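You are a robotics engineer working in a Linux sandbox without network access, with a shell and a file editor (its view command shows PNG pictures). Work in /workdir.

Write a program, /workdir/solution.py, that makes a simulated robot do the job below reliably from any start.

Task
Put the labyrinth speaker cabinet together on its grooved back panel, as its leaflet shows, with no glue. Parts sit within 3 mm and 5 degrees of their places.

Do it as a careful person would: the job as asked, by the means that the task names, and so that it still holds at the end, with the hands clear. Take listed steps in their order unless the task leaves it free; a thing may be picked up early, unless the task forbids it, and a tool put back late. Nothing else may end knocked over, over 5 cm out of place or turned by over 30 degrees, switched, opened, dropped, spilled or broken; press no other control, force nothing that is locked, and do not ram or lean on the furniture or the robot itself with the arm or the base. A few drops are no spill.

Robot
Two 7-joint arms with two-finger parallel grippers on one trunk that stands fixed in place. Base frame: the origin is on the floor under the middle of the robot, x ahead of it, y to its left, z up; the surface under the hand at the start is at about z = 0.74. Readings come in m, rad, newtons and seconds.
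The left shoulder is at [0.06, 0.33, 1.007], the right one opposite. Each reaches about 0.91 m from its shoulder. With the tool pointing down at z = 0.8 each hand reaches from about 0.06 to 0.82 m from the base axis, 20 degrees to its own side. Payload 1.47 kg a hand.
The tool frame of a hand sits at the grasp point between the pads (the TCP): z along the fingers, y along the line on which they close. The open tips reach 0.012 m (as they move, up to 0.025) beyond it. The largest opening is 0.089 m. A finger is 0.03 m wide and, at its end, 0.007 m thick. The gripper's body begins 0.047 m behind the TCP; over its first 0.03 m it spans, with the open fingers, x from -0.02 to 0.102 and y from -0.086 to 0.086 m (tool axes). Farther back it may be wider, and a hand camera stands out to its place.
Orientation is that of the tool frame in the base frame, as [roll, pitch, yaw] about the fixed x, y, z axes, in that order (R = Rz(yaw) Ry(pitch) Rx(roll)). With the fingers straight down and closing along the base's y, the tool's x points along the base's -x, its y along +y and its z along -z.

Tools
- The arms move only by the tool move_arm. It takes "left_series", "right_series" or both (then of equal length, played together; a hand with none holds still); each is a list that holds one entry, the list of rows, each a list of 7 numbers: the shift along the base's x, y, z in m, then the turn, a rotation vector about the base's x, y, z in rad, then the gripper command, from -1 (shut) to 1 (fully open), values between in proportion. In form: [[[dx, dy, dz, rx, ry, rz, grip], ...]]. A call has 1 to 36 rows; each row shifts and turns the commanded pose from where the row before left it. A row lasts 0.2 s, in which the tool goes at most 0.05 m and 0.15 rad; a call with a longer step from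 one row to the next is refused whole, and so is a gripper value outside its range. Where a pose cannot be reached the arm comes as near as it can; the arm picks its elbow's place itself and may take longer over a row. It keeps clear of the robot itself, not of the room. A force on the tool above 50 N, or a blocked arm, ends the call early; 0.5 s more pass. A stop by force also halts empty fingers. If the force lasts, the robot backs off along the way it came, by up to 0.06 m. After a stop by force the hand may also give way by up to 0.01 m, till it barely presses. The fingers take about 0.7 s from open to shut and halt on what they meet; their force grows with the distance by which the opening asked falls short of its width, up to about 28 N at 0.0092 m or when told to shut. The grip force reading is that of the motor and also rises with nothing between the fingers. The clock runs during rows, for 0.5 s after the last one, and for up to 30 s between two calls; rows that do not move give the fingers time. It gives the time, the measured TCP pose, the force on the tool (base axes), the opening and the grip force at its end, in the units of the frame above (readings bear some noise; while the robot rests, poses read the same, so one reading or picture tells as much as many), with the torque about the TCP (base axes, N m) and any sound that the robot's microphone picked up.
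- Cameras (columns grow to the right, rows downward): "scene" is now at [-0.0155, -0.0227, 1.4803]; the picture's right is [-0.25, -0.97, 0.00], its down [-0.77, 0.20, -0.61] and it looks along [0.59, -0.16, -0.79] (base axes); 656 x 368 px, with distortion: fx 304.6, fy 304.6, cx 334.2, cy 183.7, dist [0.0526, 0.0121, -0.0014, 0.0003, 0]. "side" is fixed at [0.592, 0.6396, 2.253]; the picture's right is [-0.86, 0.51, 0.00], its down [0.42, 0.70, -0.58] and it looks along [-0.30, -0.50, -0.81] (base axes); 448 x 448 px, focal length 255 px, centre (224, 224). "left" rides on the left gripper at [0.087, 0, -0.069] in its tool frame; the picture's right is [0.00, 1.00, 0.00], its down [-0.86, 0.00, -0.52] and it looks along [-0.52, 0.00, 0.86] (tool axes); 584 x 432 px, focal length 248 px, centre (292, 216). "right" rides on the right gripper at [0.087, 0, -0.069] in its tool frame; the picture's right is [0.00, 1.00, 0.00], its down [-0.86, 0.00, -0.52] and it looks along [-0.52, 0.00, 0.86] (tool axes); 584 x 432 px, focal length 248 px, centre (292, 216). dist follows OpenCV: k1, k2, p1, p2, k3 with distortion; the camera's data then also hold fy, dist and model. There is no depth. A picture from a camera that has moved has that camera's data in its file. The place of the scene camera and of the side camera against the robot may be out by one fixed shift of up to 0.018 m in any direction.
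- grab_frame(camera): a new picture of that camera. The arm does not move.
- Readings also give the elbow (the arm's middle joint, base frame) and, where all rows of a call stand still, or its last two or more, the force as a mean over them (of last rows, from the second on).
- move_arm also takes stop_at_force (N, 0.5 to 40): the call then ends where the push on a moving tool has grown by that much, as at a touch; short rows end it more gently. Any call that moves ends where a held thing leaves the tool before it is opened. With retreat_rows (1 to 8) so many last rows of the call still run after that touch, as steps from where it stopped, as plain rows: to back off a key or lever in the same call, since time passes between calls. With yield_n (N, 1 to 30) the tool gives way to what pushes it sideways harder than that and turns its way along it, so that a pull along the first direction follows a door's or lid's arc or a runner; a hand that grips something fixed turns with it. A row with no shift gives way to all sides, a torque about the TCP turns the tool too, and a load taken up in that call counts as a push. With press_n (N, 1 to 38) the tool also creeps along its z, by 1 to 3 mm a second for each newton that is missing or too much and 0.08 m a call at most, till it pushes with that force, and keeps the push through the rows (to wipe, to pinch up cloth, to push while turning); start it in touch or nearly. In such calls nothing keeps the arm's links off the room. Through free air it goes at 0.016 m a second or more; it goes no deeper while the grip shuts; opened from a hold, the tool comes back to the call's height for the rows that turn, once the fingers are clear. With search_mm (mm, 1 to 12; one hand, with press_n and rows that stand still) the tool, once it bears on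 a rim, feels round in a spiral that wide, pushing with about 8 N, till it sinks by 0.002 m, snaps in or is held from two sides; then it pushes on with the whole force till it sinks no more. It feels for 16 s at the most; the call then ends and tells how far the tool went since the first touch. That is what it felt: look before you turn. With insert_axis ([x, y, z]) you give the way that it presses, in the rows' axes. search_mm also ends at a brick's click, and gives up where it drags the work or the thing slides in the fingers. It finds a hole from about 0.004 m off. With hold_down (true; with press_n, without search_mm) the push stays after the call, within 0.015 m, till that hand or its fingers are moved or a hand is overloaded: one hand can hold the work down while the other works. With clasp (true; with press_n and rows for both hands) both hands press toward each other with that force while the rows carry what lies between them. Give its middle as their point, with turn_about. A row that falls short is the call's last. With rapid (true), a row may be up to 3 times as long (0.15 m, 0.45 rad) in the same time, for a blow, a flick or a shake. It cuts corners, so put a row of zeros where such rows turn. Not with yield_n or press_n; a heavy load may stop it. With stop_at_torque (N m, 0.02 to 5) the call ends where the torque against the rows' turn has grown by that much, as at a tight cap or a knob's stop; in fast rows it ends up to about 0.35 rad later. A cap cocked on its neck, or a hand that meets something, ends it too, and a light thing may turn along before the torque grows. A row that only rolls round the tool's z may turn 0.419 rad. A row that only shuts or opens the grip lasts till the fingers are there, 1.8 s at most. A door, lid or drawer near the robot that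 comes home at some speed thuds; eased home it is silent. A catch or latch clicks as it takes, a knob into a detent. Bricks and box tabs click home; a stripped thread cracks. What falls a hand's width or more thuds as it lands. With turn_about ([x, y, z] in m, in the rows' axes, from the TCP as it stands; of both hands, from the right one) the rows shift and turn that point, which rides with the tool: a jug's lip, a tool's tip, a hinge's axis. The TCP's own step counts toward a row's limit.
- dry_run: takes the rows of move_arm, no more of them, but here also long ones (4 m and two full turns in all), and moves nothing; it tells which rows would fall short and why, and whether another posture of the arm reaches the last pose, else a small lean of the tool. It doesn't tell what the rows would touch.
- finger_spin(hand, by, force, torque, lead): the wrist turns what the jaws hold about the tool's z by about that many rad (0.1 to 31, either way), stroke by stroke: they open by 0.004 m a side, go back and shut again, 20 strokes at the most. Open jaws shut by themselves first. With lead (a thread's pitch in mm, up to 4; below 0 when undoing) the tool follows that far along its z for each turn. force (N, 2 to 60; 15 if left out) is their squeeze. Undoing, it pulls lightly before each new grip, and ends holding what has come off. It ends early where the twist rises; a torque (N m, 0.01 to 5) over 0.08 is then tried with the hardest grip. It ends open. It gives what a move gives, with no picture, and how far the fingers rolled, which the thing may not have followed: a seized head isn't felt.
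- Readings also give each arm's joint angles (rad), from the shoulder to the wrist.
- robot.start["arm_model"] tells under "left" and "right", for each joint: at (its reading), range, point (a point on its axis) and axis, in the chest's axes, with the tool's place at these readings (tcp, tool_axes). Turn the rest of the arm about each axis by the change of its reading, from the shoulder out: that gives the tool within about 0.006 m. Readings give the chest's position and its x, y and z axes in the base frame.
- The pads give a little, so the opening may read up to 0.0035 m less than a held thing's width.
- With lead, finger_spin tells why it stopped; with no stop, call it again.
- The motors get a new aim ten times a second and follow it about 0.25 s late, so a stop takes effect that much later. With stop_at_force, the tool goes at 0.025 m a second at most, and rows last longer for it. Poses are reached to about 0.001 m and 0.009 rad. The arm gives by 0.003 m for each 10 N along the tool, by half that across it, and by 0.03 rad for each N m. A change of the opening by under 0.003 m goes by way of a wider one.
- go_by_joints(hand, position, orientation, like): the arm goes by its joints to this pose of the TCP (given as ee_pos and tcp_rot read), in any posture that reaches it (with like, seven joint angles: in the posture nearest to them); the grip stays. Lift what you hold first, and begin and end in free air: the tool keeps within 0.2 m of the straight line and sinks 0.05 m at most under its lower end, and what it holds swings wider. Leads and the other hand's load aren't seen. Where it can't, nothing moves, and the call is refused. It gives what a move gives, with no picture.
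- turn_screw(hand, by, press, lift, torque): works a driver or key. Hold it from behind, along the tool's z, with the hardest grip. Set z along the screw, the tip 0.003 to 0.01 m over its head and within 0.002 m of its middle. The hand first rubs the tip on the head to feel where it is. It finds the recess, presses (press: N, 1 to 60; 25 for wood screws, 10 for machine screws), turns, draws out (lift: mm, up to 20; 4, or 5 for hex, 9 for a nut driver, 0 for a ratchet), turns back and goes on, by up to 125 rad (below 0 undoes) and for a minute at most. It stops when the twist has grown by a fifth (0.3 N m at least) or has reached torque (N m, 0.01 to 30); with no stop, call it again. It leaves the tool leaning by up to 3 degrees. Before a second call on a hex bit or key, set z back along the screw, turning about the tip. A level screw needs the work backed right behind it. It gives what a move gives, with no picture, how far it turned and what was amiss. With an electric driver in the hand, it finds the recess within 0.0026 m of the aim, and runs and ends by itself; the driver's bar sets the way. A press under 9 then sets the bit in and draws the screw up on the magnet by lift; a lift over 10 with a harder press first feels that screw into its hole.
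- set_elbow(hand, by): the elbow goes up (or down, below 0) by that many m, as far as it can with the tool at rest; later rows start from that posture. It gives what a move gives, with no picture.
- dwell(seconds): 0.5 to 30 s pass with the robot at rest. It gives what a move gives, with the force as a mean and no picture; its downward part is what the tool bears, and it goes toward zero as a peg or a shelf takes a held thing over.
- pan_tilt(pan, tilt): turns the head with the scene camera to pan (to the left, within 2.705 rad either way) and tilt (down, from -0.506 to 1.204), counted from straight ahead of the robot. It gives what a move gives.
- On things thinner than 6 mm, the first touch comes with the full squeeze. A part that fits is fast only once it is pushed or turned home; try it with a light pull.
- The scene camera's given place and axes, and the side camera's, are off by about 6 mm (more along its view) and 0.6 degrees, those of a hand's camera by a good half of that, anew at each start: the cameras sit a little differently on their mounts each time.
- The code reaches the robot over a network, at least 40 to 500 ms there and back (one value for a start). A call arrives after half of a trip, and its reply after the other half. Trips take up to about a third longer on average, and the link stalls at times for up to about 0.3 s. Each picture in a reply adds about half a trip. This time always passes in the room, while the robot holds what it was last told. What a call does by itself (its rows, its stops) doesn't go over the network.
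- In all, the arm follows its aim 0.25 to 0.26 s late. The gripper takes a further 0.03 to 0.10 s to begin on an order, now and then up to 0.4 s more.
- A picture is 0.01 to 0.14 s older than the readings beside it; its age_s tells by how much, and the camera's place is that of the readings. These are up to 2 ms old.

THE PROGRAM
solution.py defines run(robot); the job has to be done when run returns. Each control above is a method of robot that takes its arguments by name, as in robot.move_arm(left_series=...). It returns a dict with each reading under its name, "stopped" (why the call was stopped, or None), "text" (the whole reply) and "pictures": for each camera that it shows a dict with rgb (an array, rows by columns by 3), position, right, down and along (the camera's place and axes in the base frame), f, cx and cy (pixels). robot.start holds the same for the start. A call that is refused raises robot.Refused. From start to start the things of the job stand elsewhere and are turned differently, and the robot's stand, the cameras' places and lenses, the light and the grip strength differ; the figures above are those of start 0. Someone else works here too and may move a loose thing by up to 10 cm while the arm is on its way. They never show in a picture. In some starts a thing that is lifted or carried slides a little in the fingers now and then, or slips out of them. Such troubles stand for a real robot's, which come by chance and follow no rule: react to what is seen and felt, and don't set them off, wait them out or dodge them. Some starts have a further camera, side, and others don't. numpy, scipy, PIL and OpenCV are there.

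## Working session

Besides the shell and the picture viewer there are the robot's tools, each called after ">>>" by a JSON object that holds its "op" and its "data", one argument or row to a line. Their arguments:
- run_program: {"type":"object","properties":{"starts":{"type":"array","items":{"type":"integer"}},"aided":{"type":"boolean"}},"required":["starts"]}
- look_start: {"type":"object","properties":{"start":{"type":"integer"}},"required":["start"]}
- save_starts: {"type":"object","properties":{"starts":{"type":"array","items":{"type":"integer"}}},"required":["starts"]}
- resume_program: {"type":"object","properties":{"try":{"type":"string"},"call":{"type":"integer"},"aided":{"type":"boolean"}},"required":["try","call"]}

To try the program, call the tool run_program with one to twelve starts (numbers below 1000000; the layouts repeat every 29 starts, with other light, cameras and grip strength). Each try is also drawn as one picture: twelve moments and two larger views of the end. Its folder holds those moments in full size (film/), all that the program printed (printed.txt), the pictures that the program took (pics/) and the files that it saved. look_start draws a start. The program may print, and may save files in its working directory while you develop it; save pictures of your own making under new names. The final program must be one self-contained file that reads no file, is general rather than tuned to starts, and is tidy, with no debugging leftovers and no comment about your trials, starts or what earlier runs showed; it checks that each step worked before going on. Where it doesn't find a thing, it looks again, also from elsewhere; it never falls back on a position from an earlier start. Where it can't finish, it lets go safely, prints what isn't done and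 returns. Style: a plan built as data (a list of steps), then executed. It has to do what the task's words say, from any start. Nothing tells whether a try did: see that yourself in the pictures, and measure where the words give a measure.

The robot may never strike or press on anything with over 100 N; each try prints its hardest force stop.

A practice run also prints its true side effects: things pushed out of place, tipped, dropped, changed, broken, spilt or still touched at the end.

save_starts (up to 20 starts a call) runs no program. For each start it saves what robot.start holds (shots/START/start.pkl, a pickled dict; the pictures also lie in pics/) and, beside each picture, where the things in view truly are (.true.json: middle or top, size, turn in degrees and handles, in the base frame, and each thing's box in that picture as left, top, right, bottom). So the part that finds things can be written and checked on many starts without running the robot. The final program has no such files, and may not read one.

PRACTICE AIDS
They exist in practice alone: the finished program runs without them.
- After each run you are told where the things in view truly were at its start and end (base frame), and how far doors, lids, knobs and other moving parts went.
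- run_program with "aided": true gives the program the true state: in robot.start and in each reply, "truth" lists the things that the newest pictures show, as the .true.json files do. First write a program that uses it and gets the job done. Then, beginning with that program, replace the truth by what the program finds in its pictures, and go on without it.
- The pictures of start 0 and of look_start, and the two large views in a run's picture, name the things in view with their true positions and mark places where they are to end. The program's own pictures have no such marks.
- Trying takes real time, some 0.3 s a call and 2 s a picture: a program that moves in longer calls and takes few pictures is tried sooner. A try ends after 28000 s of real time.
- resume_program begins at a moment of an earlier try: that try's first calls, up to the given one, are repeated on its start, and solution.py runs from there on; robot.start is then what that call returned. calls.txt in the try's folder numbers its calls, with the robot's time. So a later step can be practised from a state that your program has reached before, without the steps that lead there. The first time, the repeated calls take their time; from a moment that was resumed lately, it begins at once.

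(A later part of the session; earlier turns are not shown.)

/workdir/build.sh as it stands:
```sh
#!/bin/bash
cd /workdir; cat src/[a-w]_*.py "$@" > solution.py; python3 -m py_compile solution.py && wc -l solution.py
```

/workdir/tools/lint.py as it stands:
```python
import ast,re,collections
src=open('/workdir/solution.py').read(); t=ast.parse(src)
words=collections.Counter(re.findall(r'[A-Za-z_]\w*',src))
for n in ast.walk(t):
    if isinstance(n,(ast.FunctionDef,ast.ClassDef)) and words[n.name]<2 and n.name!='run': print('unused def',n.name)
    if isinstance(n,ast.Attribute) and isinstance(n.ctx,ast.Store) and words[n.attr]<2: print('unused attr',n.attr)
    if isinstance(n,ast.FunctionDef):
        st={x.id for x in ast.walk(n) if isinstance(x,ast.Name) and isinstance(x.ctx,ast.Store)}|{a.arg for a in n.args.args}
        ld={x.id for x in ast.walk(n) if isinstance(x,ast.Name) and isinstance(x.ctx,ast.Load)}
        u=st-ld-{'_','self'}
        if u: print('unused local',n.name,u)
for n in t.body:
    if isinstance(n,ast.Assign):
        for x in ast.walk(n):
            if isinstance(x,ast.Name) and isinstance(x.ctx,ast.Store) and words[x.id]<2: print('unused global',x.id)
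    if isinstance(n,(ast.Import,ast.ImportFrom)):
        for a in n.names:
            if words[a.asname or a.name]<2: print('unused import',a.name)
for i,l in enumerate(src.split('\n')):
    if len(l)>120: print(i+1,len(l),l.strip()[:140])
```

```bash
cd /workdir && cat src/h_steps.py
```

```text
# ---------------------------------------------------------------- putting parts in their places

MOST_SETBACKS = 8


class Fitting:
    """A way to put a part in its seat. Poses here are those of the part, relative to the seat."""
    play, obstructions = SEATED, ()

    def __init__(self, bench, part, step):
        self.bench, self.part, self.step = bench, part, step
        self.place = step.seat
        self.arm = None

    def seat(self):
        return self.bench.panel.T @ self.place

    def tool(self, T):
        return self.seat() @ T @ inverse(self.part.T)

    def offset(self):
        return inverse(self.seat()) @ self.part.where()

    def carry_out(self):
        self.prepare()
        entry = self.fetch()
        self.arm = self.part.carrier
        try:
            self.put(entry)
            self.arm.let_go()
        except Astray:
            if self.arm.load or np.linalg.norm(self.offset()[:2, 3]) > 0.015:
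                raise
        self.bench.release(self.arm)
        self.part.carrier, self.part.T, self.part.play = self.bench.panel, self.place.copy(), self.play
        for dowel in self.bench.riders(self.part):
            dowel.pass_to(self.bench.panel)
        self.check()
        if not self.step.holds(self.bench, self.part):
            raise Trouble('does not sit in its place', self.part)

    def prepare(self):
        self.bench.make_room([b for b in self.bench.bodies if b is not self.part and not b.carrier
                              and (b.sightings or b.shape in self.obstructions)])

    def fetch(self):
        return self.bench.deliver(self.part, [[self.seat() @ T for T in entry] for entry in self.entries()])

    def look(self):
        view = self.bench.picture(self.arm)
        self.bench.check_hold(self.part, [view])
        self.bench.refit(self.bench.panel, [view])
        return view

    def come_over(self, T):
        """Brings the part over the pose T, and looks."""
        self.bench.travel(self.arm, self.bench.above_all(self.arm, self.tool(T)))
        self.look()
        self.arm.move(self.bench.above_all(self.arm, self.tool(T)), still=0)

    def check(self):
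        """Measures how the part sits, from above and from the side, once the fingers are off it."""
        arm, bench = self.arm, self.bench
        aside = arm.aim[:3, 1] * np.copysign(0.1, arm.aim[:3, 1] @ (arm.shoulder - arm.aim[:3, 3]))
        views = [bench.picture(arm), bench.look(arm, shifted(arm.aim, aside))]
        bench.refit(bench.panel, views)
        bench.check_seat(self.part, views)
        bench.refit(self.part, views)


class Righting(Fitting):
    """A board that leans in its groove is squeezed upright by the fingers."""

    def fetch(self):
        bench, self.part.T = self.bench, self.place.copy()
        arm, grasp, symmetry = Planner(bench, self.part, [[self.seat()]]).choose_pick()
        grasp = replace(grasp, T=symmetry @ grasp.T, opening=grasp.opening + 8 * MM)
        arm.grip = grasp.opening
        bench.travel(arm, arm.within_reach(backed(self.seat() @ grasp.T, 0.075)))
        bench.refit(bench.panel, [bench.picture(arm)])
        bench.close_on(arm, self.part, grasp)

    def put(self, entry):
        self.arm.send([], still=5, press_n=4, **PRESS_DOWN)


class Dropping(Fitting):
    """A damper is lowered between two dividers."""
    play = SEATED * (1, 4, 2, 2, 2, 8)

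    def entries(self):
        return [[np.eye(4)]]

    def put(self, entry):
        self.come_over(np.eye(4))
        for aside in (0, 0, 1, -1, 2, -2):
            self.arm.feel(self.tool(pose((0, 0, 0.06))), 5)
            self.look()
            self.arm.settle(self.tool(pose((aside * MM, 0, 0.057))), 0.4 * MM)
            self.arm.feel(self.tool(pose((aside * MM, 0, -0.003))), 4)
            if self.offset()[2, 3] < 2 * MM:
                return
            self.arm.feel(raised(self.arm.aim, 0.06 - self.offset()[2, 3]), 8)
        raise Trouble('does not take the damper', self.bench.panel)


class Tilting(Fitting):
    """A part comes down tilted, so that one edge of it finds its way in first, and is then pressed
    through a row of stations into its seat, which lies depth deeper. Heights count from the rim."""
    sides, before = (1, -1), ()
    asides = ((0, 0), (0, 0), (-1.5, 0), (1.5, 0), (0, 1), (0, -1))
    precision, enough = 0.35 * MM, 3 * MM

    def entries(self):
        return [[self.tilted(side, self.stations[0], 0), np.eye(4)] for side in self.sides]

    def descend(self, T):
        """Sinks the part to just over the pose, and finds out whether it has slid in the fingers."""
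        self.arm.feel(self.tool(raised(T, 3 * MM)), 3)
        self.look()

    def touch_down(self, T):
        """Sinks the part till it touches. If that is above the rim, it hangs lower in the fingers than it seemed to."""
        self.arm.feel(self.tool(T), 1.5)
        self.part.T = inverse(self.arm.T) @ raised(self.part.where(), min(self.sunk(), 0))

    def press(self, poses, force=4, still=3):
        """Leads the part through the poses, all at its present height, while pushing it down."""
        tools = [self.tool(T) for T in poses]
        path = [T for a, b in zip([self.arm.aim] + tools, tools) for T in self.arm.line(a, b, 0.005) + [b] * 2]
        self.arm.send(path, still, press_n=force, **PRESS_DOWN)

    def sunk(self):
        return self.depth - self.heights().min()

    def work_in(self, target):
        self.press([target(station, -self.sunk()) for station in self.stations[1:]])
        return self.sunk() > 3 * MM

    def put(self, entry):
        arm, side = self.arm, self.sides[entry]
        route = self.before + self.stations[:1]
        self.come_over(self.tilted(side, route[0], 6 * MM))
        arm.move(self.tool(self.tilted(side, route[0], 0.016)), still=0)
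        for attempt, aside in enumerate(self.asides):
            def target(station, height):
                return shifted(self.tilted(side, station, height), np.r_[aside, 0] * MM)

            self.descend(target(route[0], 2 * MM))
            for station in route:
                if arm.settle(self.tool(target(station, 2 * MM)), self.precision, 1.3 * self.part.shape.half.max()):
                    raise Trouble(f'is not clear for the {self.part.shape.name}', self.bench.panel)
            self.touch_down(target(self.stations[0], -5 * MM))
            if self.work_in(target):
                self.press([], 9, 10)
                if self.heights().max() < self.enough + attempt * 0.6 * MM:
                    return
            arm.feel(raised(arm.aim, max(self.sunk(), 0) + 6 * MM), 12)
        raise Trouble(f'does not take the {self.part.shape.name}', self.bench.panel)


class Slotting(Tilting):
    """A board slides till its lowest edge meets the side of its groove, and is then set upright.
    Stations: along, across (mm), roll, pitch (degrees)."""
    depth, precision, enough = GROOVE_DEPTH, 0.6 * MM, 1.8 * MM

    def tilted(self, side, station, height):
        along, across, roll, pitch = station
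        corner = self.part.shape.half * (1, side, -1)
        return (pose((along * MM, side * across * MM, self.depth + height))
                @ turned_about(corner, (0, pitch * DEG, 0)) @ turned_about(corner, (-side * roll * DEG, 0, 0)))

    def heights(self):
        return apply(self.offset(), self.part.shape.corners[::2])[:, 2] + self.part.shape.half[2]


class DividerSlotting(Slotting):
    stations = ((-2, -1.5, 12, 0), (-2, 1, 12, 0), (-2, 0.3, 0, 0), (1, 0, 0, 0), (0, 0, 0, 0))


class ShortWallSlotting(Slotting):
    stations = ((0, -2, 12, 0), (0, 1, 12, 0), (0, 0, 0, 0))
    obstructions = (BAFFLE,)


class LongWallSlotting(ShortWallSlotting):
    """It leans outwards, and first squares the ends of the boards that already stand."""
    sides = (1,)
    before = ((-1.5, 5, 12, 1),)
    stations = ((-1.5, -1.5, 12, 1), (1, -1.5, 12, 1), (0.3, 0.7, 12, 0), (0, 0, 0, 0))

    def look(self):
        if self.bench.find_holes(self.part, [super().look()]):
            raise Trouble('is upside down', self.part)


class Pegging(Tilting):
    """A dowel, which the fingers hide, leans along the wall and slides to the rim of its hole.
    Stations: along (mm), pitch (degrees)."""
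    depth, enough = 16 * MM, 12 * MM
    stations = ((-2, 16), (0.7, 16), (0.3, 0), (0, 0))

    def tilted(self, side, station, height):
        along, pitch = station
        corner = DOWEL.half * (side, 0, -1)
        return pose((side * along * MM, 0, self.depth + height)) @ turned_about(corner, (0, side * pitch * DEG, 0))

    def entries(self):
        return [[self.tilted(side, self.stations[k], 0) for k in (0, -1)] for side in self.sides]

    def heights(self):
        T = self.offset()
        return np.array([T[2, 3] - DOWEL.depth_below(T) + DOWEL.half[2]])

    def look(self):
        bench, view = self.bench, self.bench.picture(self.arm)
        bench.refit(bench.panel, [view])
        mouth = Body(MOUTH, pose(np.r_[self.step.seat[:2, 3], 31.5 * MM]), bench.panel)
        fit(mouth, [view], [b for b in bench.bodies if b.shape is not LONG_WALL], MOUTH_PLAY, (4, 3, 2, 1.5))
        self.place = pose(np.r_[mouth.T[:2, 3], self.step.seat[2, 3]])

    def descend(self, T):
        self.arm.feel(self.tool(raised(T, 0.012)), 3)
        self.look()
        if self.arm.feel(self.tool(T), 1.5):
            self.part.T = self.part.T @ pose((0, 0, self.depth - self.heights()[0] - 0.5 * MM))
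            self.arm.feel(raised(self.arm.aim, 2 * MM), 8)

    def check(self):
        """Pushes the dowel home with the shut fingertips, and takes its height from where they stop."""
        arm = self.arm
        arm.set_grip(0)
        top = pose(apply(self.seat(), (0, 0, DOWEL.half[2])) + UP * finger_reach(0), axes=tool_axes(heading_of(arm.T)))
        arm.move(raised(top, 0.018))
        if arm.feel(raised(top, -6 * MM), 3):
            arm.send([], still=5, press_n=8)
        excess = arm.T[2, 3] - top[2, 3]
        arm.move(raised(arm.aim, 0.03))
        if excess < -2.5 * MM:
            raise Astray('is not in its hole', self.part)
        self.part.T = raised(self.part.T, excess)


class Capping(Tilting):
    """The baffle comes down with its free end raised, catches the two dowels by the hand, and is
    laid flat. Stations: along (mm), pitch (degrees)."""
    play, depth, sides = FREE, 14 * MM, (1,)
    stations = ((2, 10), (0, 0))
    # For each end, its stations and the height (mm) under which its dowels have entered.
    ends = ((((1.5, 10), (-0.8, 10)), 11), (((0, 5), (0, 2)), 9))
    shakes = ((0, 0), (0.7, -0.2), (-0.7, 0.2), (0, 0.5), (0, -0.5), (1, 0.3), (-1, -0.3))

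    def tilted(self, side, station, height):
        along, pitch = station
        return pose((along * MM, 0, self.depth + height)) @ turned_about((0.088, 0, -0.006), (0, pitch * DEG, 0))

    def heights(self):
        return apply(self.offset(), [(0.088, 0, -0.006), (-0.085, 0, -0.006)])[:, 2] + 0.006

    def work_in(self, target):
        """Shakes one end after the other, across (mm) and round (degrees), till it sinks."""
        for end, (stations, entered) in enumerate(self.ends):
            for across, yaw in self.shakes:
                shake = pose((0, across * MM, 0)) @ turned_about((0.085, 0, 0), UP * yaw * DEG)
                self.press([shake @ target(station, -self.sunk()) for station in stations])
                if self.heights()[end] < entered * MM:
                    break
            else:
                return False
        return super().work_in(target)

    def inspect(self):
        middle = self.seat()[:3, 3]
        views = self.bench.look_around(middle)
        self.bench.audit(views, middle, self.bench.riders(self.bench.panel))
        if set(undone(self.bench)) - {self.step}:
            raise Trouble('the cabinet is not as it was left')
        return views

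    def prepare(self):
        """Inspects the cabinet while it is open, as the baffle will hide it."""
        self.inspect()

    def look(self):
        self.bench.check_hold(self.part, [self.bench.picture(self.arm)])

    def check(self):
        self.bench.refit(self.part, self.inspect(), 0.7)


@dataclass(eq=False)
class Step:
    name: str
    shape: Shape
    seat: np.ndarray
    fitting: type

    def holds(self, bench, part):
        """Whether the part sits in this step's seat."""
        shift, turn = gap(self.seat, part.T)
        rise = (apply(part.T, self.shape.corners) - apply(self.seat, self.shape.corners))[:, 2].max()
        return (part.shape is self.shape and part.carrier is bench.panel and rise < 3.5 * MM
                and np.linalg.norm(shift) < 2.5 * MM and np.linalg.norm(turn) < 4 * DEG)

    def leans(self, bench, part):
        """Whether the part stands in this step's groove, and only leans."""
        foot = -UP * self.shape.half[2]
        return (self.shape in BOARDS and part.carrier is bench.panel and abs(part.T[2, 1]) > 4 * DEG
                and np.linalg.norm(apply(part.T, foot) - apply(self.seat, foot)) < 2.5 * MM)

    def done(self, bench):
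        return any(self.holds(bench, part) for part in bench.bodies)

    def claim(self, bench):
        """Counts a part as fitted that has been found again right in this step's seat."""
        handling = HANDLING[self.shape]
        for part, turn in product(bench.bodies, handling.symmetries[:handling.fitting_turns]):
            T = inverse(bench.panel.T) @ part.where() @ turn
            if part.sightings and self.holds(bench, Body(part.shape, T, bench.panel)):
                part.T, part.carrier, part.play, part.sightings = T, bench.panel, self.fitting.play, ()


def seat(x, y, z, yaw=0):
    return pose(np.array([x, y, z]) * MM, yaw * DEG)


PLAN = [
    Step('first divider', DIVIDER, seat(-38, -18.8, 31.5, 90), DividerSlotting),
    Step('second divider', DIVIDER, seat(12, 18.8, 31.5, -90), DividerSlotting),
    Step('third divider', DIVIDER, seat(62, -18.8, 31.5, 90), DividerSlotting),
    Step('first damper', DAMPER, seat(-13, 0, 30.5), Dropping),
    Step('second damper', DAMPER, seat(37, 0, 30.5), Dropping),
    Step('first short wall', SHORT_WALL, seat(-109, 0, 31.5, 90), ShortWallSlotting),
    Step('second short wall', SHORT_WALL, seat(109, 0, 31.5, -90), ShortWallSlotting),
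    Step('first long wall', LONG_WALL, seat(0, -69, 31.5, 180), LongWallSlotting),
    Step('second long wall', LONG_WALL, seat(0, 69, 31.5), LongWallSlotting),
    Step('first dowel', DOWEL, seat(-85, -69, 60.5), Pegging),
    Step('second dowel', DOWEL, seat(85, -69, 60.5), Pegging),
    Step('third dowel', DOWEL, seat(85, 69, 60.5), Pegging),
    Step('fourth dowel', DOWEL, seat(-85, 69, 60.5), Pegging),
    Step('baffle', BAFFLE, seat(0, 0, 67.5), Capping),
]


def carry_out(bench, step):
    """Takes the part that is most in the way, or else the nearest one, to the step's seat."""
    for held in [arm.load for arm in bench.arms if arm.load and arm.load.shape is not step.shape]:
        bench.put_aside(held)
    loose = [b for b in bench.bodies if b.shape is step.shape and not any(s.holds(bench, b) for s in PLAN)]
    part = min(loose, key=lambda b: (not isinstance(b.carrier, Arm), not step.leans(bench, b),
                                     b.carrier is not bench.panel, not b.sightings, b.where()[0, 3]))
    (Righting if step.leans(bench, part) else step.fitting)(bench, part, step).carry_out()


def undone(bench):
    return [step for step in PLAN if not step.done(bench)]


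def assemble(bench):
    """Works through the plan. After a setback it finds out how things stand, and goes on from there."""
    setback, setbacks = None, dict.fromkeys(PLAN, 0)
    while setback or undone(bench):
        step = (undone(bench) or PLAN[-1:])[0]
        try:
            if setback or bench.missing:
                bench.recover(setback)
                setback = None
                for open_step in undone(bench):
                    open_step.claim(bench)
            else:
                carry_out(bench, step)
        except Trouble as trouble:
            print(f'{step.name}: {trouble}')
            setback = trouble
            setbacks[step] += 1
            if setbacks[step] > MOST_SETBACKS:
                raise


def run(robot):
    bench = Bench(robot)
    try:
        bench.find_kit()
        assemble(bench)
    except Exception as trouble:
        print(f'Cannot go on: {trouble}')
    bench.clear_hands()
    names = ', '.join(step.name for step in undone(bench))
    print(f'Not done: {names}' if names else 'The cabinet is assembled.')
```

```bash
cd /workdir && ./build.sh && python tools/lint.py; cat tools/sum.sh; cat exp/trace.py; cat exp/drop.py; cat exp/drop.json
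```

```text
2261 solution.py
unused local edges {'eye'}
unused local put {'entry'}
unused local put {'entry'}
unused local tilted {'side'}
#!/bin/bash
# sum.sh prefix : one short summary per run
for d in /workdir/runs/$1*; do
  echo "== $(basename $d) $(grep -c SEATED $d/log.txt) seated; $(grep END $d/log.txt | tr -s ' ')"
  grep -E "JUDGE|POSTURE|RECOVER|LOSE|FALLEN|REFUSED|Error|hand over|set down|dry:" $d/log.txt | sed -E 's/ +/ /g' | cut -c1-${2:-170} | head -${3:-12}
done


# ================= development tracing (not part of the final program)
import sys, time, pickle, traceback, os, json, warnings; warnings.simplefilter("ignore")
sys.path.insert(0, '/workdir/tools')
from dev import draw
np.set_printoptions(suppress=True, precision=1, linewidth=220)
LOG = open('log.txt', 'w', buffering=1)
STATE = dict(calls=0, t=0.0, pic=0, bench=None, t0=time.time())
SHAPES = {s.name: s for s in (PANEL, BAFFLE, DIVIDER, SHORT_WALL, LONG_WALL, DAMPER, DOWEL, BLOCK, RACK, REST, MOUTH)}


def log(*a):
    print(f"[{STATE['calls']:4d} {STATE['t']:5.0f}s {time.time() - STATE['t0']:4.0f}r]", *a, file=LOG)


def fmt(T):
    return f"{T[:3, 3] * 1000} {Rotation.from_matrix(T[:3, :3]).as_euler('xyz', degrees=True)}"


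class Proxy:
    def __init__(self, robot):
        self._r = robot; self.start = robot.start; self.Refused = robot.Refused

    def __getattr__(self, name):
        def call(**k):
            STATE['calls'] += 1
            try: r = getattr(self._r, name)(**k)
            except self.Refused as e:
                STATE['calls'] -= 1; log('   REFUSED', name, str(e)[:250]); raise
            STATE['t'] = r.get('time_s', STATE['t'])
            if name == 'dry_run':
                if 'fall short' in r['text']: log('   dry:', r['text'][:260].replace('\n', ' '))
            elif name != 'grab_frame':
                extra = [l[:150] for l in r['text'].split('\n') if not l.startswith(('left_', 'right_', 'time_s', 'chest', 'head', 'left joints', 'right joints'))]
                opts = {a: b for a, b in k.items() if a in ('press_n', 'stop_at_force', 'search_mm')}
                hand = k.get('hand') or ('left' if 'left_series' in k else 'right')
                if extra or name == 'go_by_joints' or 'press_n' in k:
                    b = STATE['bench']; arm = b.arms[hand == 'right']; b.report(r)
                    rel = fmt(inverse(STATE['fitting'].seat()) @ arm.load.where()) if arm.load and STATE.get('fitting') else fmt(arm.T)
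                    log('   ', name, hand, opts, rel, 'F', arm.force, 'op', round(arm.opening * 1e3, 1), [e[:70] for e in extra], arm.joints if name != 'move_arm' else '')
            if 'truth' in r: STATE['truth'] = r['truth']
            return r
        return call


def dump_state(b):
    def ref(c): return None if c is None else c.name if isinstance(c, Arm) else b.bodies.index(c) if c in b.bodies else None
    return dict(bodies=[(x.shape.name, x.T.copy(), ref(x.carrier)) for x in b.bodies], clutter=None if b.clutter is None else b.clutter.depth,
                arms={a.name: dict(mount=a.mount.copy(), cast=a.cast, T=a.T.copy(), opening=a.opening, grip=a.grip, joints=a.joints) for a in b.arms})


def load_state(b, d):
    b.bodies = [Body(SHAPES[n], T) for n, T, _ in d['bodies']]
    for x, (_, _, c) in zip(b.bodies, d['bodies']):
        x.carrier = None if c is None else b.arms[c == 'right'] if isinstance(c, str) else b.bodies[c]
    b.missing = []
    for x in b.bodies:
        if x.carrier and x.carrier.shape is PANEL: x.play = Dropping.play if x.shape is DAMPER else SEATED
        elif x.carrier and x.shape is DOWEL: x.play = SEATED
    b.panel = next((x for x in b.bodies if x.shape is PANEL), None)
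    if d['clutter'] is not None:
        b.clutter = Clutter.__new__(Clutter); b.clutter.depth = d['clutter']
    for a in b.arms:
        e = d['arms'][a.name]; a.mount, a.cast, a.grip = e['mount'], e['cast'], e['grip']


def wrap_method(cls, name, before=None, after=None):
    f = getattr(cls, name)
    def g(self, *a, **k):
        if before: before(self, *a, **k)
        r = f(self, *a, **k)
        if after: after(self, r, *a, **k)
        return r
    setattr(cls, name, g)


def _pic(self, view, arm):
    STATE['pic'] += 1; view.n = STATE['pic']
    os.makedirs('v', exist_ok=True)
    d = dump_state(self); d['clutter'] = None
    d.update(arm=arm.name, tools=view.tools, f=view.focal, centre=view.centre, calls=STATE['calls'], truth=STATE.get('truth'))
    pickle.dump(d, open(f'v/{view.n:03d}.pkl', 'wb'))
    cv2.imwrite(f'v/{view.n:03d}.png', view.image.astype(np.uint8)[..., ::-1])


_fit = fit
def fit(body, views, others, play=ON_TABLE, reaches=(6, 4, 3, 2, 1.5, 1.5), calibrate=()):
    before = body.T.copy()
    r = _fit(body, views, others, play, reaches, calibrate)
    s, t = gap(before, body.T)
    if len(reaches) > 1 and not STATE.get('quiet'):
        log(f'  fit {body.shape.name} v{[v.n for v in views]} r{reaches[0]} sup {r.support:.2f}/{r.count} moved {s * 1000} {t / DEG}', '' if body.carrier else '-> ' + fmt(body.T))
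    return r


wrap_method(Bench, '__init__', after=lambda self, r, *a: STATE.update(bench=self))
wrap_method(Bench, 'picture', after=_pic)
wrap_method(Bench, 'calibrate', after=lambda self, r: [log('  mount', a.name, fmt(inverse(CAMERA_MOUNT) @ a.mount)) for a in self.arms])
wrap_method(Bench, 'pick', before=lambda self, p, arm, g, s: log(f' pick {p.shape.name} {arm.name} at', fmt(p.where()), 'grasp', fmt(g.T), 'spare', round(float(arm.spare_reach(p.where() @ s @ g.T)), 3), 'wrist', round(float(arm.wrist_angle(p.where() @ s @ g.T)), 2)))
wrap_method(Bench, 'close_on', after=lambda self, r, arm, p, g: log('  holds', round(arm.opening * 1e3, 1), 'F', arm.force, 'q', arm.joints))
wrap_method(Planner, 'choose_move', after=lambda self, r: log(' move', r[0], r[2] if r[0] == 'enter' else fmt(r[2]) if r[0] == 'set down' else fmt(r[2][1]), 'value', round(float(self.value[self.part.carrier][-1]), 1)))
wrap_method(Fitting, '__init__', after=lambda self, r, *a: STATE.update(fitting=self))
for _c in (Dropping, Tilting, Righting):
    wrap_method(_c, 'put', after=lambda self, r, e: log('  leave', fmt(self.offset()), 'q', self.arm.joints))
for _c in (Fitting, Pegging, Capping):
    wrap_method(_c, 'check', after=lambda self, r: log('  SEATED', fmt(inverse(self.step.seat) @ self.part.T)))
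wrap_method(Pegging, 'descend', after=lambda self, r, T: log('  dowel in hand', fmt(self.part.T), 'hole', (self.place - self.step.seat)[:2, 3] * 1e3))

def nearest_truth(p):
    key = p.shape.name.split()[0]
    ts = STATE.get('truth') or []
    ts = ts.get('things', []) if isinstance(ts, dict) else ts
    ts = [t for t in ts if key in t['name'] and 'block' not in t['name']]
    if not ts: return ''
    t = min(ts, key=lambda t: np.linalg.norm(t['centre'] - p.where()[:3, 3]))
    return f"TRUE {np.array(t['centre']) * 1e3} yaw {t.get('yaw')} tilt {t.get('tilt')}"


def quietly(name, after):
    f = getattr(Bench, name)
    def g(self, *a, **k):
        was = STATE.get('quiet'); STATE['quiet'] = True; T = a[0].T.copy() if isinstance(a[0], Body) else None; r = 'raised'; t = time.time()
        try:
            r = f(self, *a, **k); return r
        finally:
            STATE['quiet'] = was; after(self, r, T, time.time() - t, *a)
    setattr(Bench, name, g)
quietly('check_hold', lambda self, r, T, t, p, views: log(f'  hold {p.shape.name} v{[v.n for v in views]} moved', gap(T, p.T)[0] * 1e3, gap(T, p.T)[1] / DEG, r or '', f'sup {_fit(replace(p), views, [b for b in self.bodies if b is not p], IN_HAND * 1e-3, (1.5,)).support:.2f}'))
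quietly('check_seat', lambda self, r, T, t, p, views: np.abs(T - p.T).max() > 1e-6 and log(f'  POSTURE {p.shape.name} v{[v.n for v in views]}', fmt(T), '->', fmt(p.T)))
for _n in ('search_fallen', 'search_dowel'): quietly(_n, lambda self, r, T, t, p, views, area: log(f'  FALLEN {p.shape.name} v{[v.n for v in views]} from', fmt(T), '->', r and fmt(p.T), f'{t:.0f}s', r and r != 'raised' and ('free' if p.play is FREE else 'flat', round(float((rate(DOWEL, p.where()[None], [Sight(v, self.bodies) for v in views], 0)[0] if p.shape is DOWEL else _fit(replace(p), views, [b for b in self.bodies if b is not p], SEATED * 1e-2, (1.5,)).support)), 2)), nearest_truth(p)))
_audit = Bench.audit
def audit(self, views, point, *a):
    STATE['quiet'] = True
    try: _audit(self, views, point, *a)
    finally: STATE['quiet'] = False
    rs = []
    for b in self.bodies:
        if not isinstance(b.carrier, Arm):
            T = b.T; rs.append((b, _fit(b, views, self.bodies, SEATED, (3, 2, 1.5)))); b.T = T
    log('  audit', [v.n for v in views], ' '.join(f'{b.shape.name[:3]}{r.support:.2f}/{r.count}' for b, r in rs if r.count > 15))
Bench.audit = audit
wrap_method(Bench, 'sight_dowel', after=lambda self, r, p, vs: log('  sighted', [v.n for v in vs], r, fmt(p.T), rate(DOWEL, p.T[None], [Sight(v, [b for b in self.bodies if b is not p]) for v in vs], 0) * 10, nearest_truth(p)))
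wrap_method(Bench, 'recover', before=lambda self, t: log('RECOVER', type(t).__name__, t))
wrap_method(Bench, 'lose', before=lambda self, b: log('  LOSE', b.shape.name, fmt(b.where())))
wrap_method(Planner, 'in_the_way', after=lambda self, r: log('  DIG', [(b.shape.name, (b.where()[:3, 3] * 1e3).round().tolist()) for b in r]))
wrap_method(Bench, 'drag', before=lambda self, p, arm, tool, shift: log('  DRAG', p.shape.name, arm.name, fmt(tool), shift * 1e3))
wrap_method(Bench, 'put_aside', before=lambda self, p, *a: log('  ASIDE', p.shape.name))
_carry_out = carry_out
def carry_out(bench, step):
    log('STEP', step.name); STATE['fitting'] = None
    pickle.dump(dump_state(bench), open(f'state_{STATE["calls"]:04d}_{PLAN.index(step)}.pkl', 'wb'))
    return _carry_out(bench, step)


_assemble0 = assemble
def assemble(bench):
    try: return _assemble0(bench)
    except Trouble: raise
    except Exception:
        log('Error', traceback.format_exc()); raise


def judge(ts):
    ts = ts.get('things', []) if isinstance(ts, dict) else ts
    p = next(t for t in ts if 'back panel' in t['name']); P = pose(np.r_[p['centre'][:2], .7475], p['yaw'] * DEG); out = []; worst = 0
    for s in PLAN:
        c = [t for t in ts if s.shape.name in t['name'] and 'block' not in t['name']]
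        if not c: out.append(s.name + ' unseen'); continue
        t = min(c, key=lambda t: np.linalg.norm(t['centre'] - (P @ s.seat)[:3, 3]))
        e = (apply(inverse(P), t['centre']) - s.seat[:3, 3]) * 1e3; tilt = abs(wrap(t['tilt'], 90 if s.shape is DAMPER else 180 if s.shape not in (LONG_WALL, BAFFLE) else 360))
        worst = max(worst, np.linalg.norm(e))
        if np.linalg.norm(e) > 2.8 or tilt > 4: out.append(f'{s.name} {e} tilt {tilt}')
    return out or 'OK', round(worst, 1)


_run = run
def run(robot):
    try:
        if os.path.exists('/workdir/exp/resume.txt') and robot.start['time_s'] > 0:
            path, *code = open('/workdir/exp/resume.txt').read().strip().split('\n')
            d = pickle.load(open(path, 'rb'))
            if '/v/' in path:
                import glob
                d['clutter'] = pickle.load(open(glob.glob(path.split('/v/')[0] + '/state_*')[0], 'rb'))['clutter']; STATE['calls'] = d['calls']
            else:
                STATE['calls'], first = map(int, os.path.basename(path)[6:-4].split('_'))
            def find_kit(b):
                load_state(b, d)
                near = lambda name, *p: min((x for x in b.bodies if x.shape.name == name), key=lambda x: np.linalg.norm(x.where()[:2, 3] * 1e3 - p))
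                exec('\n'.join(code), dict(globals(), b=b, near=near))
            Bench.find_kit = find_kit
        _run(Proxy(robot))
    except BaseException:
        log(traceback.format_exc())
        print(traceback.format_exc()[-300:])
    log('END')
    if 'truth' in robot.start:
        try: log('JUDGE', judge(robot.grab_frame(camera='scene')['truth']))
        except Exception as e: log('JUDGE failed', repr(e))
    pickle.dump(dump_state(STATE['bench']), open(f'state_{STATE["calls"]:04d}_{len(PLAN)}.pkl', 'wb'))




# ================= injected drops (development only)
import zlib
DROP = dict(due=None, seen=set(), rng=None, skip=set(), chance=json.load(open('/workdir/exp/drop.json')))
MOST_SETBACKS = DROP['chance'].get('setbacks', 5)


def _arm_drop(self, r, arm, part, grasp):
    step = STATE.get('step')
    if step not in DROP['seen']:
        DROP['seen'].add(step)
        if DROP['rng'].random() < DROP['chance'][part.shape.name]:
            DROP['due'] = DROP['rng'].uniform(*DROP['chance']['delay']); DROP['rows'] = 0; DROP['part'] = part
            log(f'  (drop due after {DROP["due"]:.1f}s of carrying)')
wrap_method(Bench, 'close_on', after=_arm_drop)


class Dropper:
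    def __init__(self, robot):
        self._r = robot; self.start = robot.start; self.Refused = robot.Refused
        DROP['rng'] = np.random.default_rng(zlib.crc32(robot.start['pictures']['left']['rgb'].tobytes()) + DROP['chance'].get('seed', 0))

    def __getattr__(self, name):
        return getattr(self._r, name)

    def move_arm(self, **k):
        hand = 'left' if 'left_series' in k else 'right'; key = hand + '_series'; rows = k[key][0]
        arm = STATE['bench'].arms[hand == 'right']
        if DROP['due'] is None or arm.load is not DROP['part'] or 'press_n' in k or rows[0][6] > -0.99:
            if DROP['due'] is not None and not DROP['part'].in_hand(): DROP['due'] = None
            return self._r.move_arm(**k)
        n = int(DROP['due'] / 0.2) + 3 - DROP['rows']
        DROP['rows'] += len(rows)
        if n >= min(len(rows), 33):
            return self._r.move_arm(**k)
        DROP['due'] = None; n = max(n, 0)
        g = min(2 * (arm.grasp.width + 0.008) / WIDEST - 1, 1)
        out = rows[:n] + [r[:6] + [g] for r in (rows[n:] + [[0.0] * 7] * 2)[:2]]
        self._r.move_arm(**{key: [out]})
        STATE['calls'] += 1
        r = self._r.move_arm(**{key: [[[0.0] * 6 + [-1.0]] * 4]})
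        r['stopped'] = 'the held thing left the tool'
        STATE['bench'].report(r)
        log('  DROPPED', arm.load.shape.name, fmt(arm.load.where()), 'in panel', (inverse(STATE['bench'].panel.T) @ arm.load.where())[:3, 3] * 1e3)
        return r


_carry_out2 = carry_out
def carry_out(bench, step):
    STATE['step'] = step
    return _carry_out2(bench, step)

_undone = undone
def undone(bench):
    return [s for s in _undone(bench) if s not in DROP['skip']]

_assemble = assemble
def assemble(bench):
    import copy
    while True:
        try:
            return _assemble(bench)
        except Trouble as t:
            step = (undone(bench) or [None])[0]
            log('GIVEUP', step and step.name, t)
            pickle.dump(dump_state(bench), open(f'giveup_{STATE["calls"]:04d}_{PLAN.index(step) if step else 14}.pkl', 'wb'))
            if step is None or step.shape in (LONG_WALL, BAFFLE) or len(DROP['skip']) > 2 or bench.panel not in bench.bodies: raise
            DROP['skip'].add(step); bench.missing = []
            if step.shape is DOWEL: DROP['skip'].add(PLAN[-1])
            bench.clear_hands()
            if t.body in bench.bodies and t.body.shape is step.shape:
                t.body.pass_to(None); t.body.shape = copy.copy(t.body.shape); t.body.sightings = ()

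_run2 = run
def run(robot):
    _run2(Dropper(robot))
{"divider":0.25,"damper":0.4,"short wall":0.35,"long wall":0.45,"dowel":0.85,"baffle":0.8,"delay":[0.6,6.5],"setbacks":8}
```

>>> {"op": "run_program", "data": {
  "starts": [300,301,302,303]
}}

```text
start 300: the program ran to its end; ended at 966 s after 525 calls; force stops 0; side effects: none; picture: runs/042_start300/film.png
truly, at the start (base frame, m): grooved back panel middle [0.429, -0.03, 0.747], turned 21.0 degrees; long wall middle [0.629, 0.25, 0.778], turned -86.0 degrees; long wall middle [0.589, 0.247, 0.778], turned -86.0 degrees; short wall middle [0.549, 0.244, 0.778], turned -86.0 degrees; short wall middle [0.509, 0.242, 0.778], turned -86.0 degrees; walnut divider middle [0.469, 0.239, 0.778], turned -86.0 degrees; walnut divider middle [0.429, 0.236, 0.778], turned -86.0 degrees; walnut divider middle [0.389, 0.233, 0.778], turned -86.0 degrees; foam damper middle [0.689, 0.08, 0.763], turned -64.0 degrees; foam damper middle [0.697, -0.313, 0.763], turned -27.0 degrees; short dowel middle [0.701, -0.061, 0.764], turned -82.0 degrees; short dowel middle [0.706, -0.096, 0.764], turned -82.0 degrees; short dowel middle [0.711, -0.132, 0.764], turned -82.0 degrees; short dowel middle [0.715, -0.168, 0.764], turned -82.0 degrees; bamboo baffle middle [0.539, -0.247, 0.774], turned -104.0 degrees; panel rest middle [0.54, -0.242, 0.754], turned -104.0 degrees
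truly, at the end (base frame, m): grooved back panel middle [0.424, -0.033, 0.747], turned 21.0 degrees; long wall middle [0.4, 0.032, 0.779], turned -159.0 degrees; long wall middle [0.448, -0.098, 0.779], turned -159.0 degrees; short wall middle [0.526, 0.006, 0.779], turned -69.0 degrees; short wall middle [0.322, -0.071, 0.779], turned 111.0 degrees; walnut divider middle [0.489, -0.028, 0.779], turned 111.0 degrees; walnut divider middle [0.429, -0.011, 0.779], turned 111.0 degrees; walnut divider middle [0.395, -0.064, 0.779], turned 111.0 degrees; foam damper middle [0.413, -0.037, 0.778], turned 21.0 degrees; foam damper middle [0.46, -0.02, 0.778], turned 21.0 degrees; bamboo baffle middle [0.425, -0.032, 0.815], turned 21.0 degrees; blue terminal pack middle [0.48, -0.605, 0.75], turned -3.0 degrees; green banana plug middle [0.53, 0.585, 0.746], turned -90.0 degrees; blue banana plug middle [0.53, 0.625, 0.746], turned -90.0 degrees; green banana plug middle [0.53, 0.545, 0.746], turned -90.0 degrees; blue banana plug middle [0.53, 0.665, 0.746], turned -90.0 degrees
truly, parts that move: kit box inner wall turns from 90 (shut) to 0 (open) degrees: 0 at the start, 0 to 0 on the way, 0 at the end
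The cabinet is assembled.

start 301: the program ran to its end; ended at 971 s after 530 calls; force stops 0; side effects: none; picture: runs/042_start301/film.png
truly, at the start (base frame, m): grooved back panel middle [0.49, -0.034, 0.747], turned 34.0 degrees; long wall middle [0.695, 0.249, 0.778], turned -74.0 degrees; long wall middle [0.656, 0.238, 0.778], turned -74.0 degrees; short wall middle [0.618, 0.227, 0.778], turned -74.0 degrees; short wall middle [0.58, 0.216, 0.778], turned -74.0 degrees; walnut divider middle [0.541, 0.205, 0.778], turned -74.0 degrees; walnut divider middle [0.503, 0.193, 0.778], turned -74.0 degrees; walnut divider middle [0.464, 0.182, 0.778], turned -74.0 degrees; foam damper middle [0.691, -0.002, 0.763], turned -103.0 degrees; foam damper middle [0.764, 0.023, 0.763], turned -20.0 degrees; short dowel middle [0.718, -0.105, 0.764], turned -71.0 degrees; short dowel middle [0.73, -0.139, 0.764], turned -71.0 degrees; short dowel middle [0.742, -0.173, 0.764], turned -71.0 degrees; short dowel middle [0.754, -0.208, 0.764], turned -71.0 degrees; bamboo baffle middle [0.484, -0.383, 0.774], turned -61.0 degrees; panel rack middle [0.58, 0.216, 0.75], turned -74.0 degrees
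truly, at the end (base frame, m): grooved back panel middle [0.489, -0.036, 0.747], turned 34.0 degrees; long wall middle [0.45, 0.022, 0.779], turned -146.0 degrees; long wall middle [0.528, -0.093, 0.779], turned 34.0 degrees; short wall middle [0.579, 0.026, 0.779], turned -56.0 degrees; short wall middle [0.398, -0.097, 0.779], turned -56.0 degrees; walnut divider middle [0.55, -0.016, 0.779], turned -56.0 degrees; walnut divider middle [0.488, -0.014, 0.779], turned -56.0 degrees; walnut divider middle [0.468, -0.072, 0.779], turned -56.0 degrees; foam damper middle [0.478, -0.043, 0.778], turned -146.0 degrees; foam damper middle [0.52, -0.014, 0.778], turned 34.0 degrees; bamboo baffle middle [0.488, -0.035, 0.815], turned 34.0 degrees; black banana plug middle [0.53, 0.605, 0.746], turned -90.0 degrees; blue banana plug middle [0.53, 0.565, 0.746], turned -90.0 degrees; black banana plug middle [0.53, 0.645, 0.746], turned -90.0 degrees; blue banana plug middle [0.53, 0.525, 0.746], turned -90.0 degrees; blue terminal pack middle [0.48, -0.705, 0.75], turned -3.0 degrees
The cabinet is assembled.

start 302: the program ran to its end; ended at 1040 s after 566 calls; force stops 0; side effects: none; picture: runs/042_start302/film.png
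truly, at the start (base frame, m): grooved back panel middle [0.501, -0.189, 0.747], turned 18.0 degrees; long wall middle [0.772, 0.2, 0.778], turned -82.0 degrees; long wall middle [0.732, 0.194, 0.778], turned -82.0 degrees; short wall middle [0.692, 0.188, 0.778], turned -82.0 degrees; short wall middle [0.653, 0.182, 0.778], turned -82.0 degrees; walnut divider middle [0.613, 0.177, 0.778], turned -82.0 degrees; walnut divider middle [0.574, 0.171, 0.778], turned -82.0 degrees; walnut divider middle [0.534, 0.165, 0.778], turned -82.0 degrees; foam damper middle [0.698, -0.064, 0.763], turned 129.0 degrees; foam damper middle [0.517, 0.008, 0.763], turned 53.0 degrees; bamboo baffle middle [0.604, -0.395, 0.774], turned -98.0 degrees; black banana plug middle [0.53, 0.595, 0.746], turned -90.0 degrees; black banana plug middle [0.53, 0.555, 0.746], turned -90.0 degrees; blue banana plug middle [0.53, 0.515, 0.746], turned -90.0 degrees; blue banana plug middle [0.53, 0.475, 0.746], turned -90.0 degrees; black lead middle [0.654, 0.575, 0.742]
truly, at the end (base frame, m): grooved back panel middle [0.5, -0.192, 0.747], turned 18.0 degrees; long wall middle [0.479, -0.126, 0.779], turned 18.0 degrees; long wall middle [0.522, -0.258, 0.779], turned 18.0 degrees; short wall middle [0.604, -0.159, 0.779], turned -72.0 degrees; short wall middle [0.397, -0.226, 0.779], turned 108.0 degrees; walnut divider middle [0.565, -0.19, 0.779], turned -72.0 degrees; walnut divider middle [0.506, -0.171, 0.779], turned -72.0 degrees; walnut divider middle [0.47, -0.221, 0.779], turned -72.0 degrees; foam damper middle [0.536, -0.18, 0.778], turned 18.0 degrees; foam damper middle [0.489, -0.196, 0.778], turned 18.0 degrees; bamboo baffle middle [0.501, -0.192, 0.815], turned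 18.0 degrees; black banana plug middle [0.53, 0.595, 0.746], turned -90.0 degrees; black banana plug middle [0.53, 0.555, 0.746], turned -90.0 degrees; blue banana plug middle [0.53, 0.515, 0.746], turned -90.0 degrees; blue banana plug middle [0.53, 0.475, 0.746], turned -90.0 degrees; blue terminal pack middle [0.48, -0.755, 0.75], turned -3.0 degrees
The cabinet is assembled.

start 303: the program ran to its end; ended at 1313 s after 780 calls; force stops 0; side effects: none; picture: runs/042_start303/film.png
truly, at the start (base frame, m): grooved back panel middle [0.499, -0.15, 0.747], turned -53.0 degrees; long wall middle [0.708, 0.165, 0.778], turned -80.0 degrees; long wall middle [0.669, 0.158, 0.778], turned -80.0 degrees; short wall middle [0.63, 0.151, 0.778], turned -80.0 degrees; short wall middle [0.59, 0.144, 0.778], turned -80.0 degrees; walnut divider middle [0.551, 0.137, 0.778], turned -80.0 degrees; walnut divider middle [0.511, 0.13, 0.778], turned -80.0 degrees; walnut divider middle [0.472, 0.122, 0.778], turned -80.0 degrees; foam damper middle [0.704, -0.058, 0.763], turned -25.0 degrees; foam damper middle [0.775, 0.163, 0.763], turned 175.0 degrees; short dowel middle [0.72, -0.244, 0.764], turned -84.0 degrees; short dowel middle [0.724, -0.28, 0.764], turned -84.0 degrees; short dowel middle [0.728, -0.315, 0.764], turned -84.0 degrees; short dowel middle [0.732, -0.351, 0.764], turned -84.0 degrees; bamboo baffle middle [0.543, -0.473, 0.774], turned -76.0 degrees; yellow capacitor middle [0.36, -0.805, 0.75], turned -6.0 degrees
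truly, at the end (base frame, m): grooved back panel middle [0.497, -0.148, 0.747], turned -53.0 degrees; long wall middle [0.552, -0.106, 0.779], turned -53.0 degrees; long wall middle [0.442, -0.19, 0.779], turned -53.0 degrees; short wall middle [0.562, -0.235, 0.779], turned 37.0 degrees; short wall middle [0.43, -0.061, 0.779], turned 37.0 degrees; walnut divider middle [0.52, -0.209, 0.779], turned -143.0 degrees; walnut divider middle [0.519, -0.147, 0.779], turned -143.0 degrees; walnut divider middle [0.459, -0.129, 0.779], turned -143.0 degrees; foam damper middle [0.49, -0.136, 0.778], turned 127.0 degrees; foam damper middle [0.519, -0.179, 0.778], turned 127.0 degrees; short dowel middle [0.493, -0.258, 0.808], turned -67.0 degrees; short dowel middle [0.603, -0.174, 0.808], turned 112.0 degrees; short dowel middle [0.501, -0.038, 0.808], turned -68.0 degrees; bamboo baffle middle [0.541, -0.466, 0.774], turned 0.0 degrees; black banana plug middle [0.53, 0.545, 0.746], turned -90.0 degrees; black banana plug middle [0.53, 0.505, 0.746], turned -90.0 degrees
second damper: the damper is not where it was
baffle: the cabinet is not as it was left
second long wall: the long wall is hemmed in
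first dowel: the dowel is hemmed in
first dowel: the dowel is hemmed in
first dowel: the dowel is hemmed in
first dowel: the dowel is hemmed in
first dowel: the dowel is hemmed in
first dowel: the dowel is hemmed in
first dowel: the dowel is hemmed in
first dowel: the dowel is hemmed in
first dowel: the dowel is hemmed in
Cannot go on: the dowel is hemmed in
Not done: first dowel, second dowel, third dowel, fourth dowel, baffle
```

View /workdir/runs/042_start303/film.png

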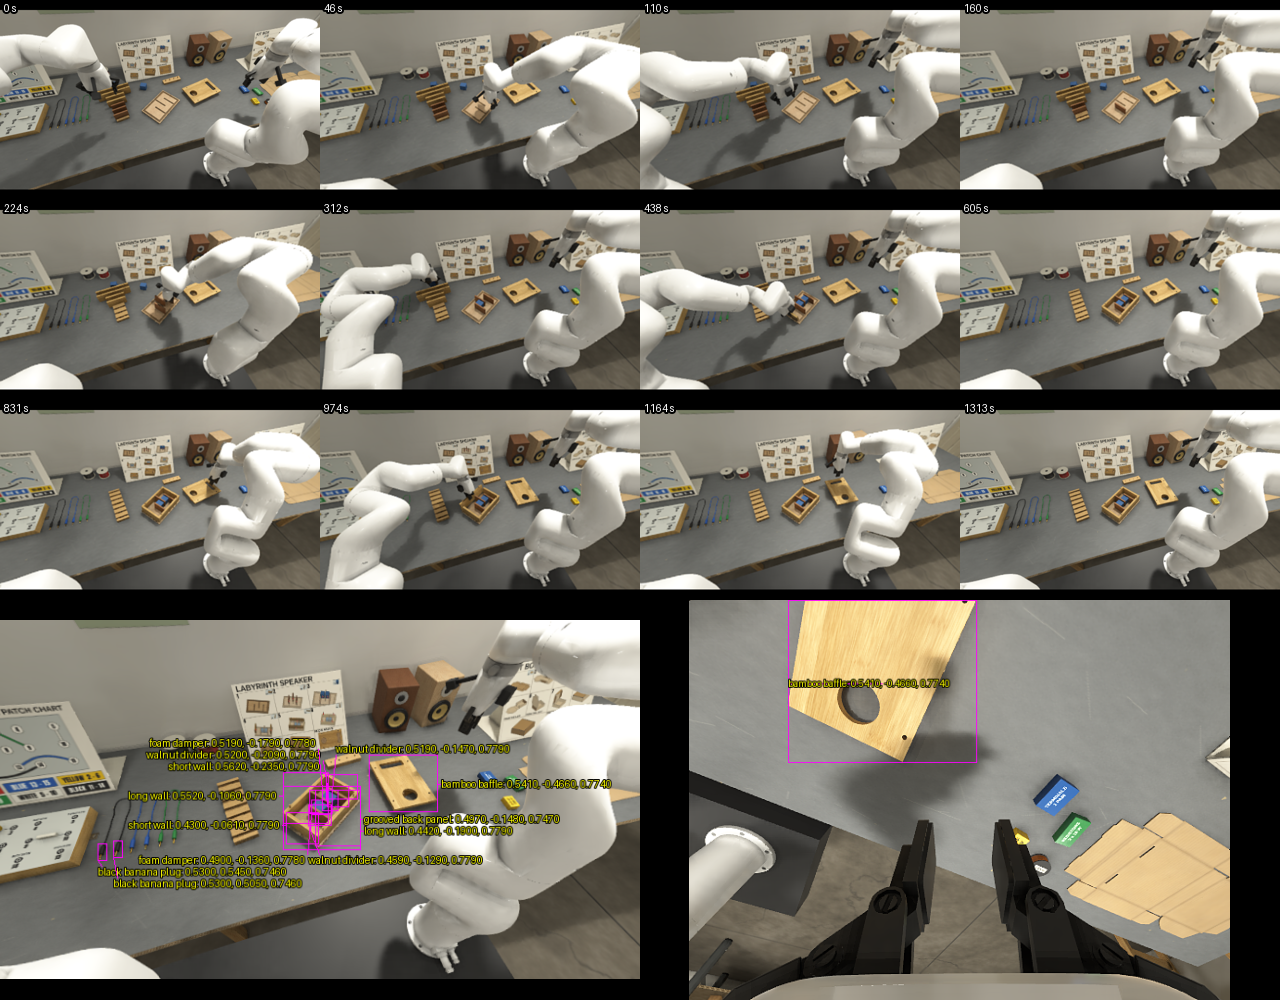

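```bash
cd /workdir; ls runs/042_start303 runs/042_start303/pics | head -30; ls runs/042_start303/pics | wc -l; grep -n "grab_frame" runs/042_start303/calls.txt | tail -60 | cut -c1-80 | tr '\n' ';'
```

```text
runs/042_start303:
calls.txt
film
film.png
pics
printed.txt
solution.py

runs/042_start303/pics:
000_left.json
000_left.png
000_right.json
000_right.png
000_scene.json
000_scene.png
000_side.json
000_side.png
006_left.json
006_left.png
010_left.json
010_left.png
013_left.json
013_left.png
019_right.json
019_right.png
023_right.json
023_right.png
026_right.json
026_right.png
030_right.json
242
301:301 484.2 s grab_frame;305:305 488.1 s grab_frame;314:314 504.1 s grab_frame;317:317 506.2 s grab_frame;323:323 516.2 s grab_frame;332:332 530.0 s grab_frame;336:336 534.0 s grab_frame;349:349 553.5 s grab_frame;352:352 555.6 s grab_frame;355:355 560.2 s grab_frame;363:363 572.2 s grab_frame;367:367 576.3 s grab_frame;381:381 596.6 s grab_frame;384:384 598.7 s grab_frame;389:389 609.0 s grab_frame;400:400 623.7 s grab_frame;404:404 628.2 s grab_frame;424:424 659.5 s grab_frame;435:435 674.0 s grab_frame;439:439 676.7 s grab_frame;459:459 707.1 s grab_frame;470:470 724.9 s grab_frame;474:474 727.6 s grab_frame;494:494 761.2 s grab_frame;505:505 776.3 s grab_frame;509:509 781.1 s grab_frame;529:529 813.4 s grab_frame;532:532 817.7 s grab_frame;535:535 822.0 s grab_frame;538:538 830.0 s grab_frame;548:548 844.3 s grab_frame;552:552 847.7 s grab_frame;568:568 873.0 s grab_frame;571:571 877.3 s grab_frame;574:574 881.6 s grab_frame;577:577 892.2 s grab_frame;585:585 906.1 s grab_frame;596:596 927.1 s grab_frame;604:604 942.2 s grab_frame;612:612 952.6 s grab_frame;620:620 964.4 s grab_frame;624:624 968.4 s grab_frame;640:640 992.2 s grab_frame;643:643 994.3 s grab_frame;648:648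 1012.9 s grab_frame;656:656 1027.8 s grab_frame;664:664 1056.4 s grab_frame;672:672 1071.4 s grab_frame;680:680 1095.6 s grab_frame;689:689 1110.8 s grab_frame;697:697 1126.8 s grab_frame;706:706 1142.0 s grab_frame;714:714 1166.1 s grab_frame;724:724 1182.7 s grab_frame;732:732 1208.9 s grab_frame;741:741 1224.4 s grab_frame;749:749 1248.7 s grab_frame;757:757 1263.7 s grab_frame;765:765 1280.3 s grab_frame;773:773 1295.4 s grab_frame;
```

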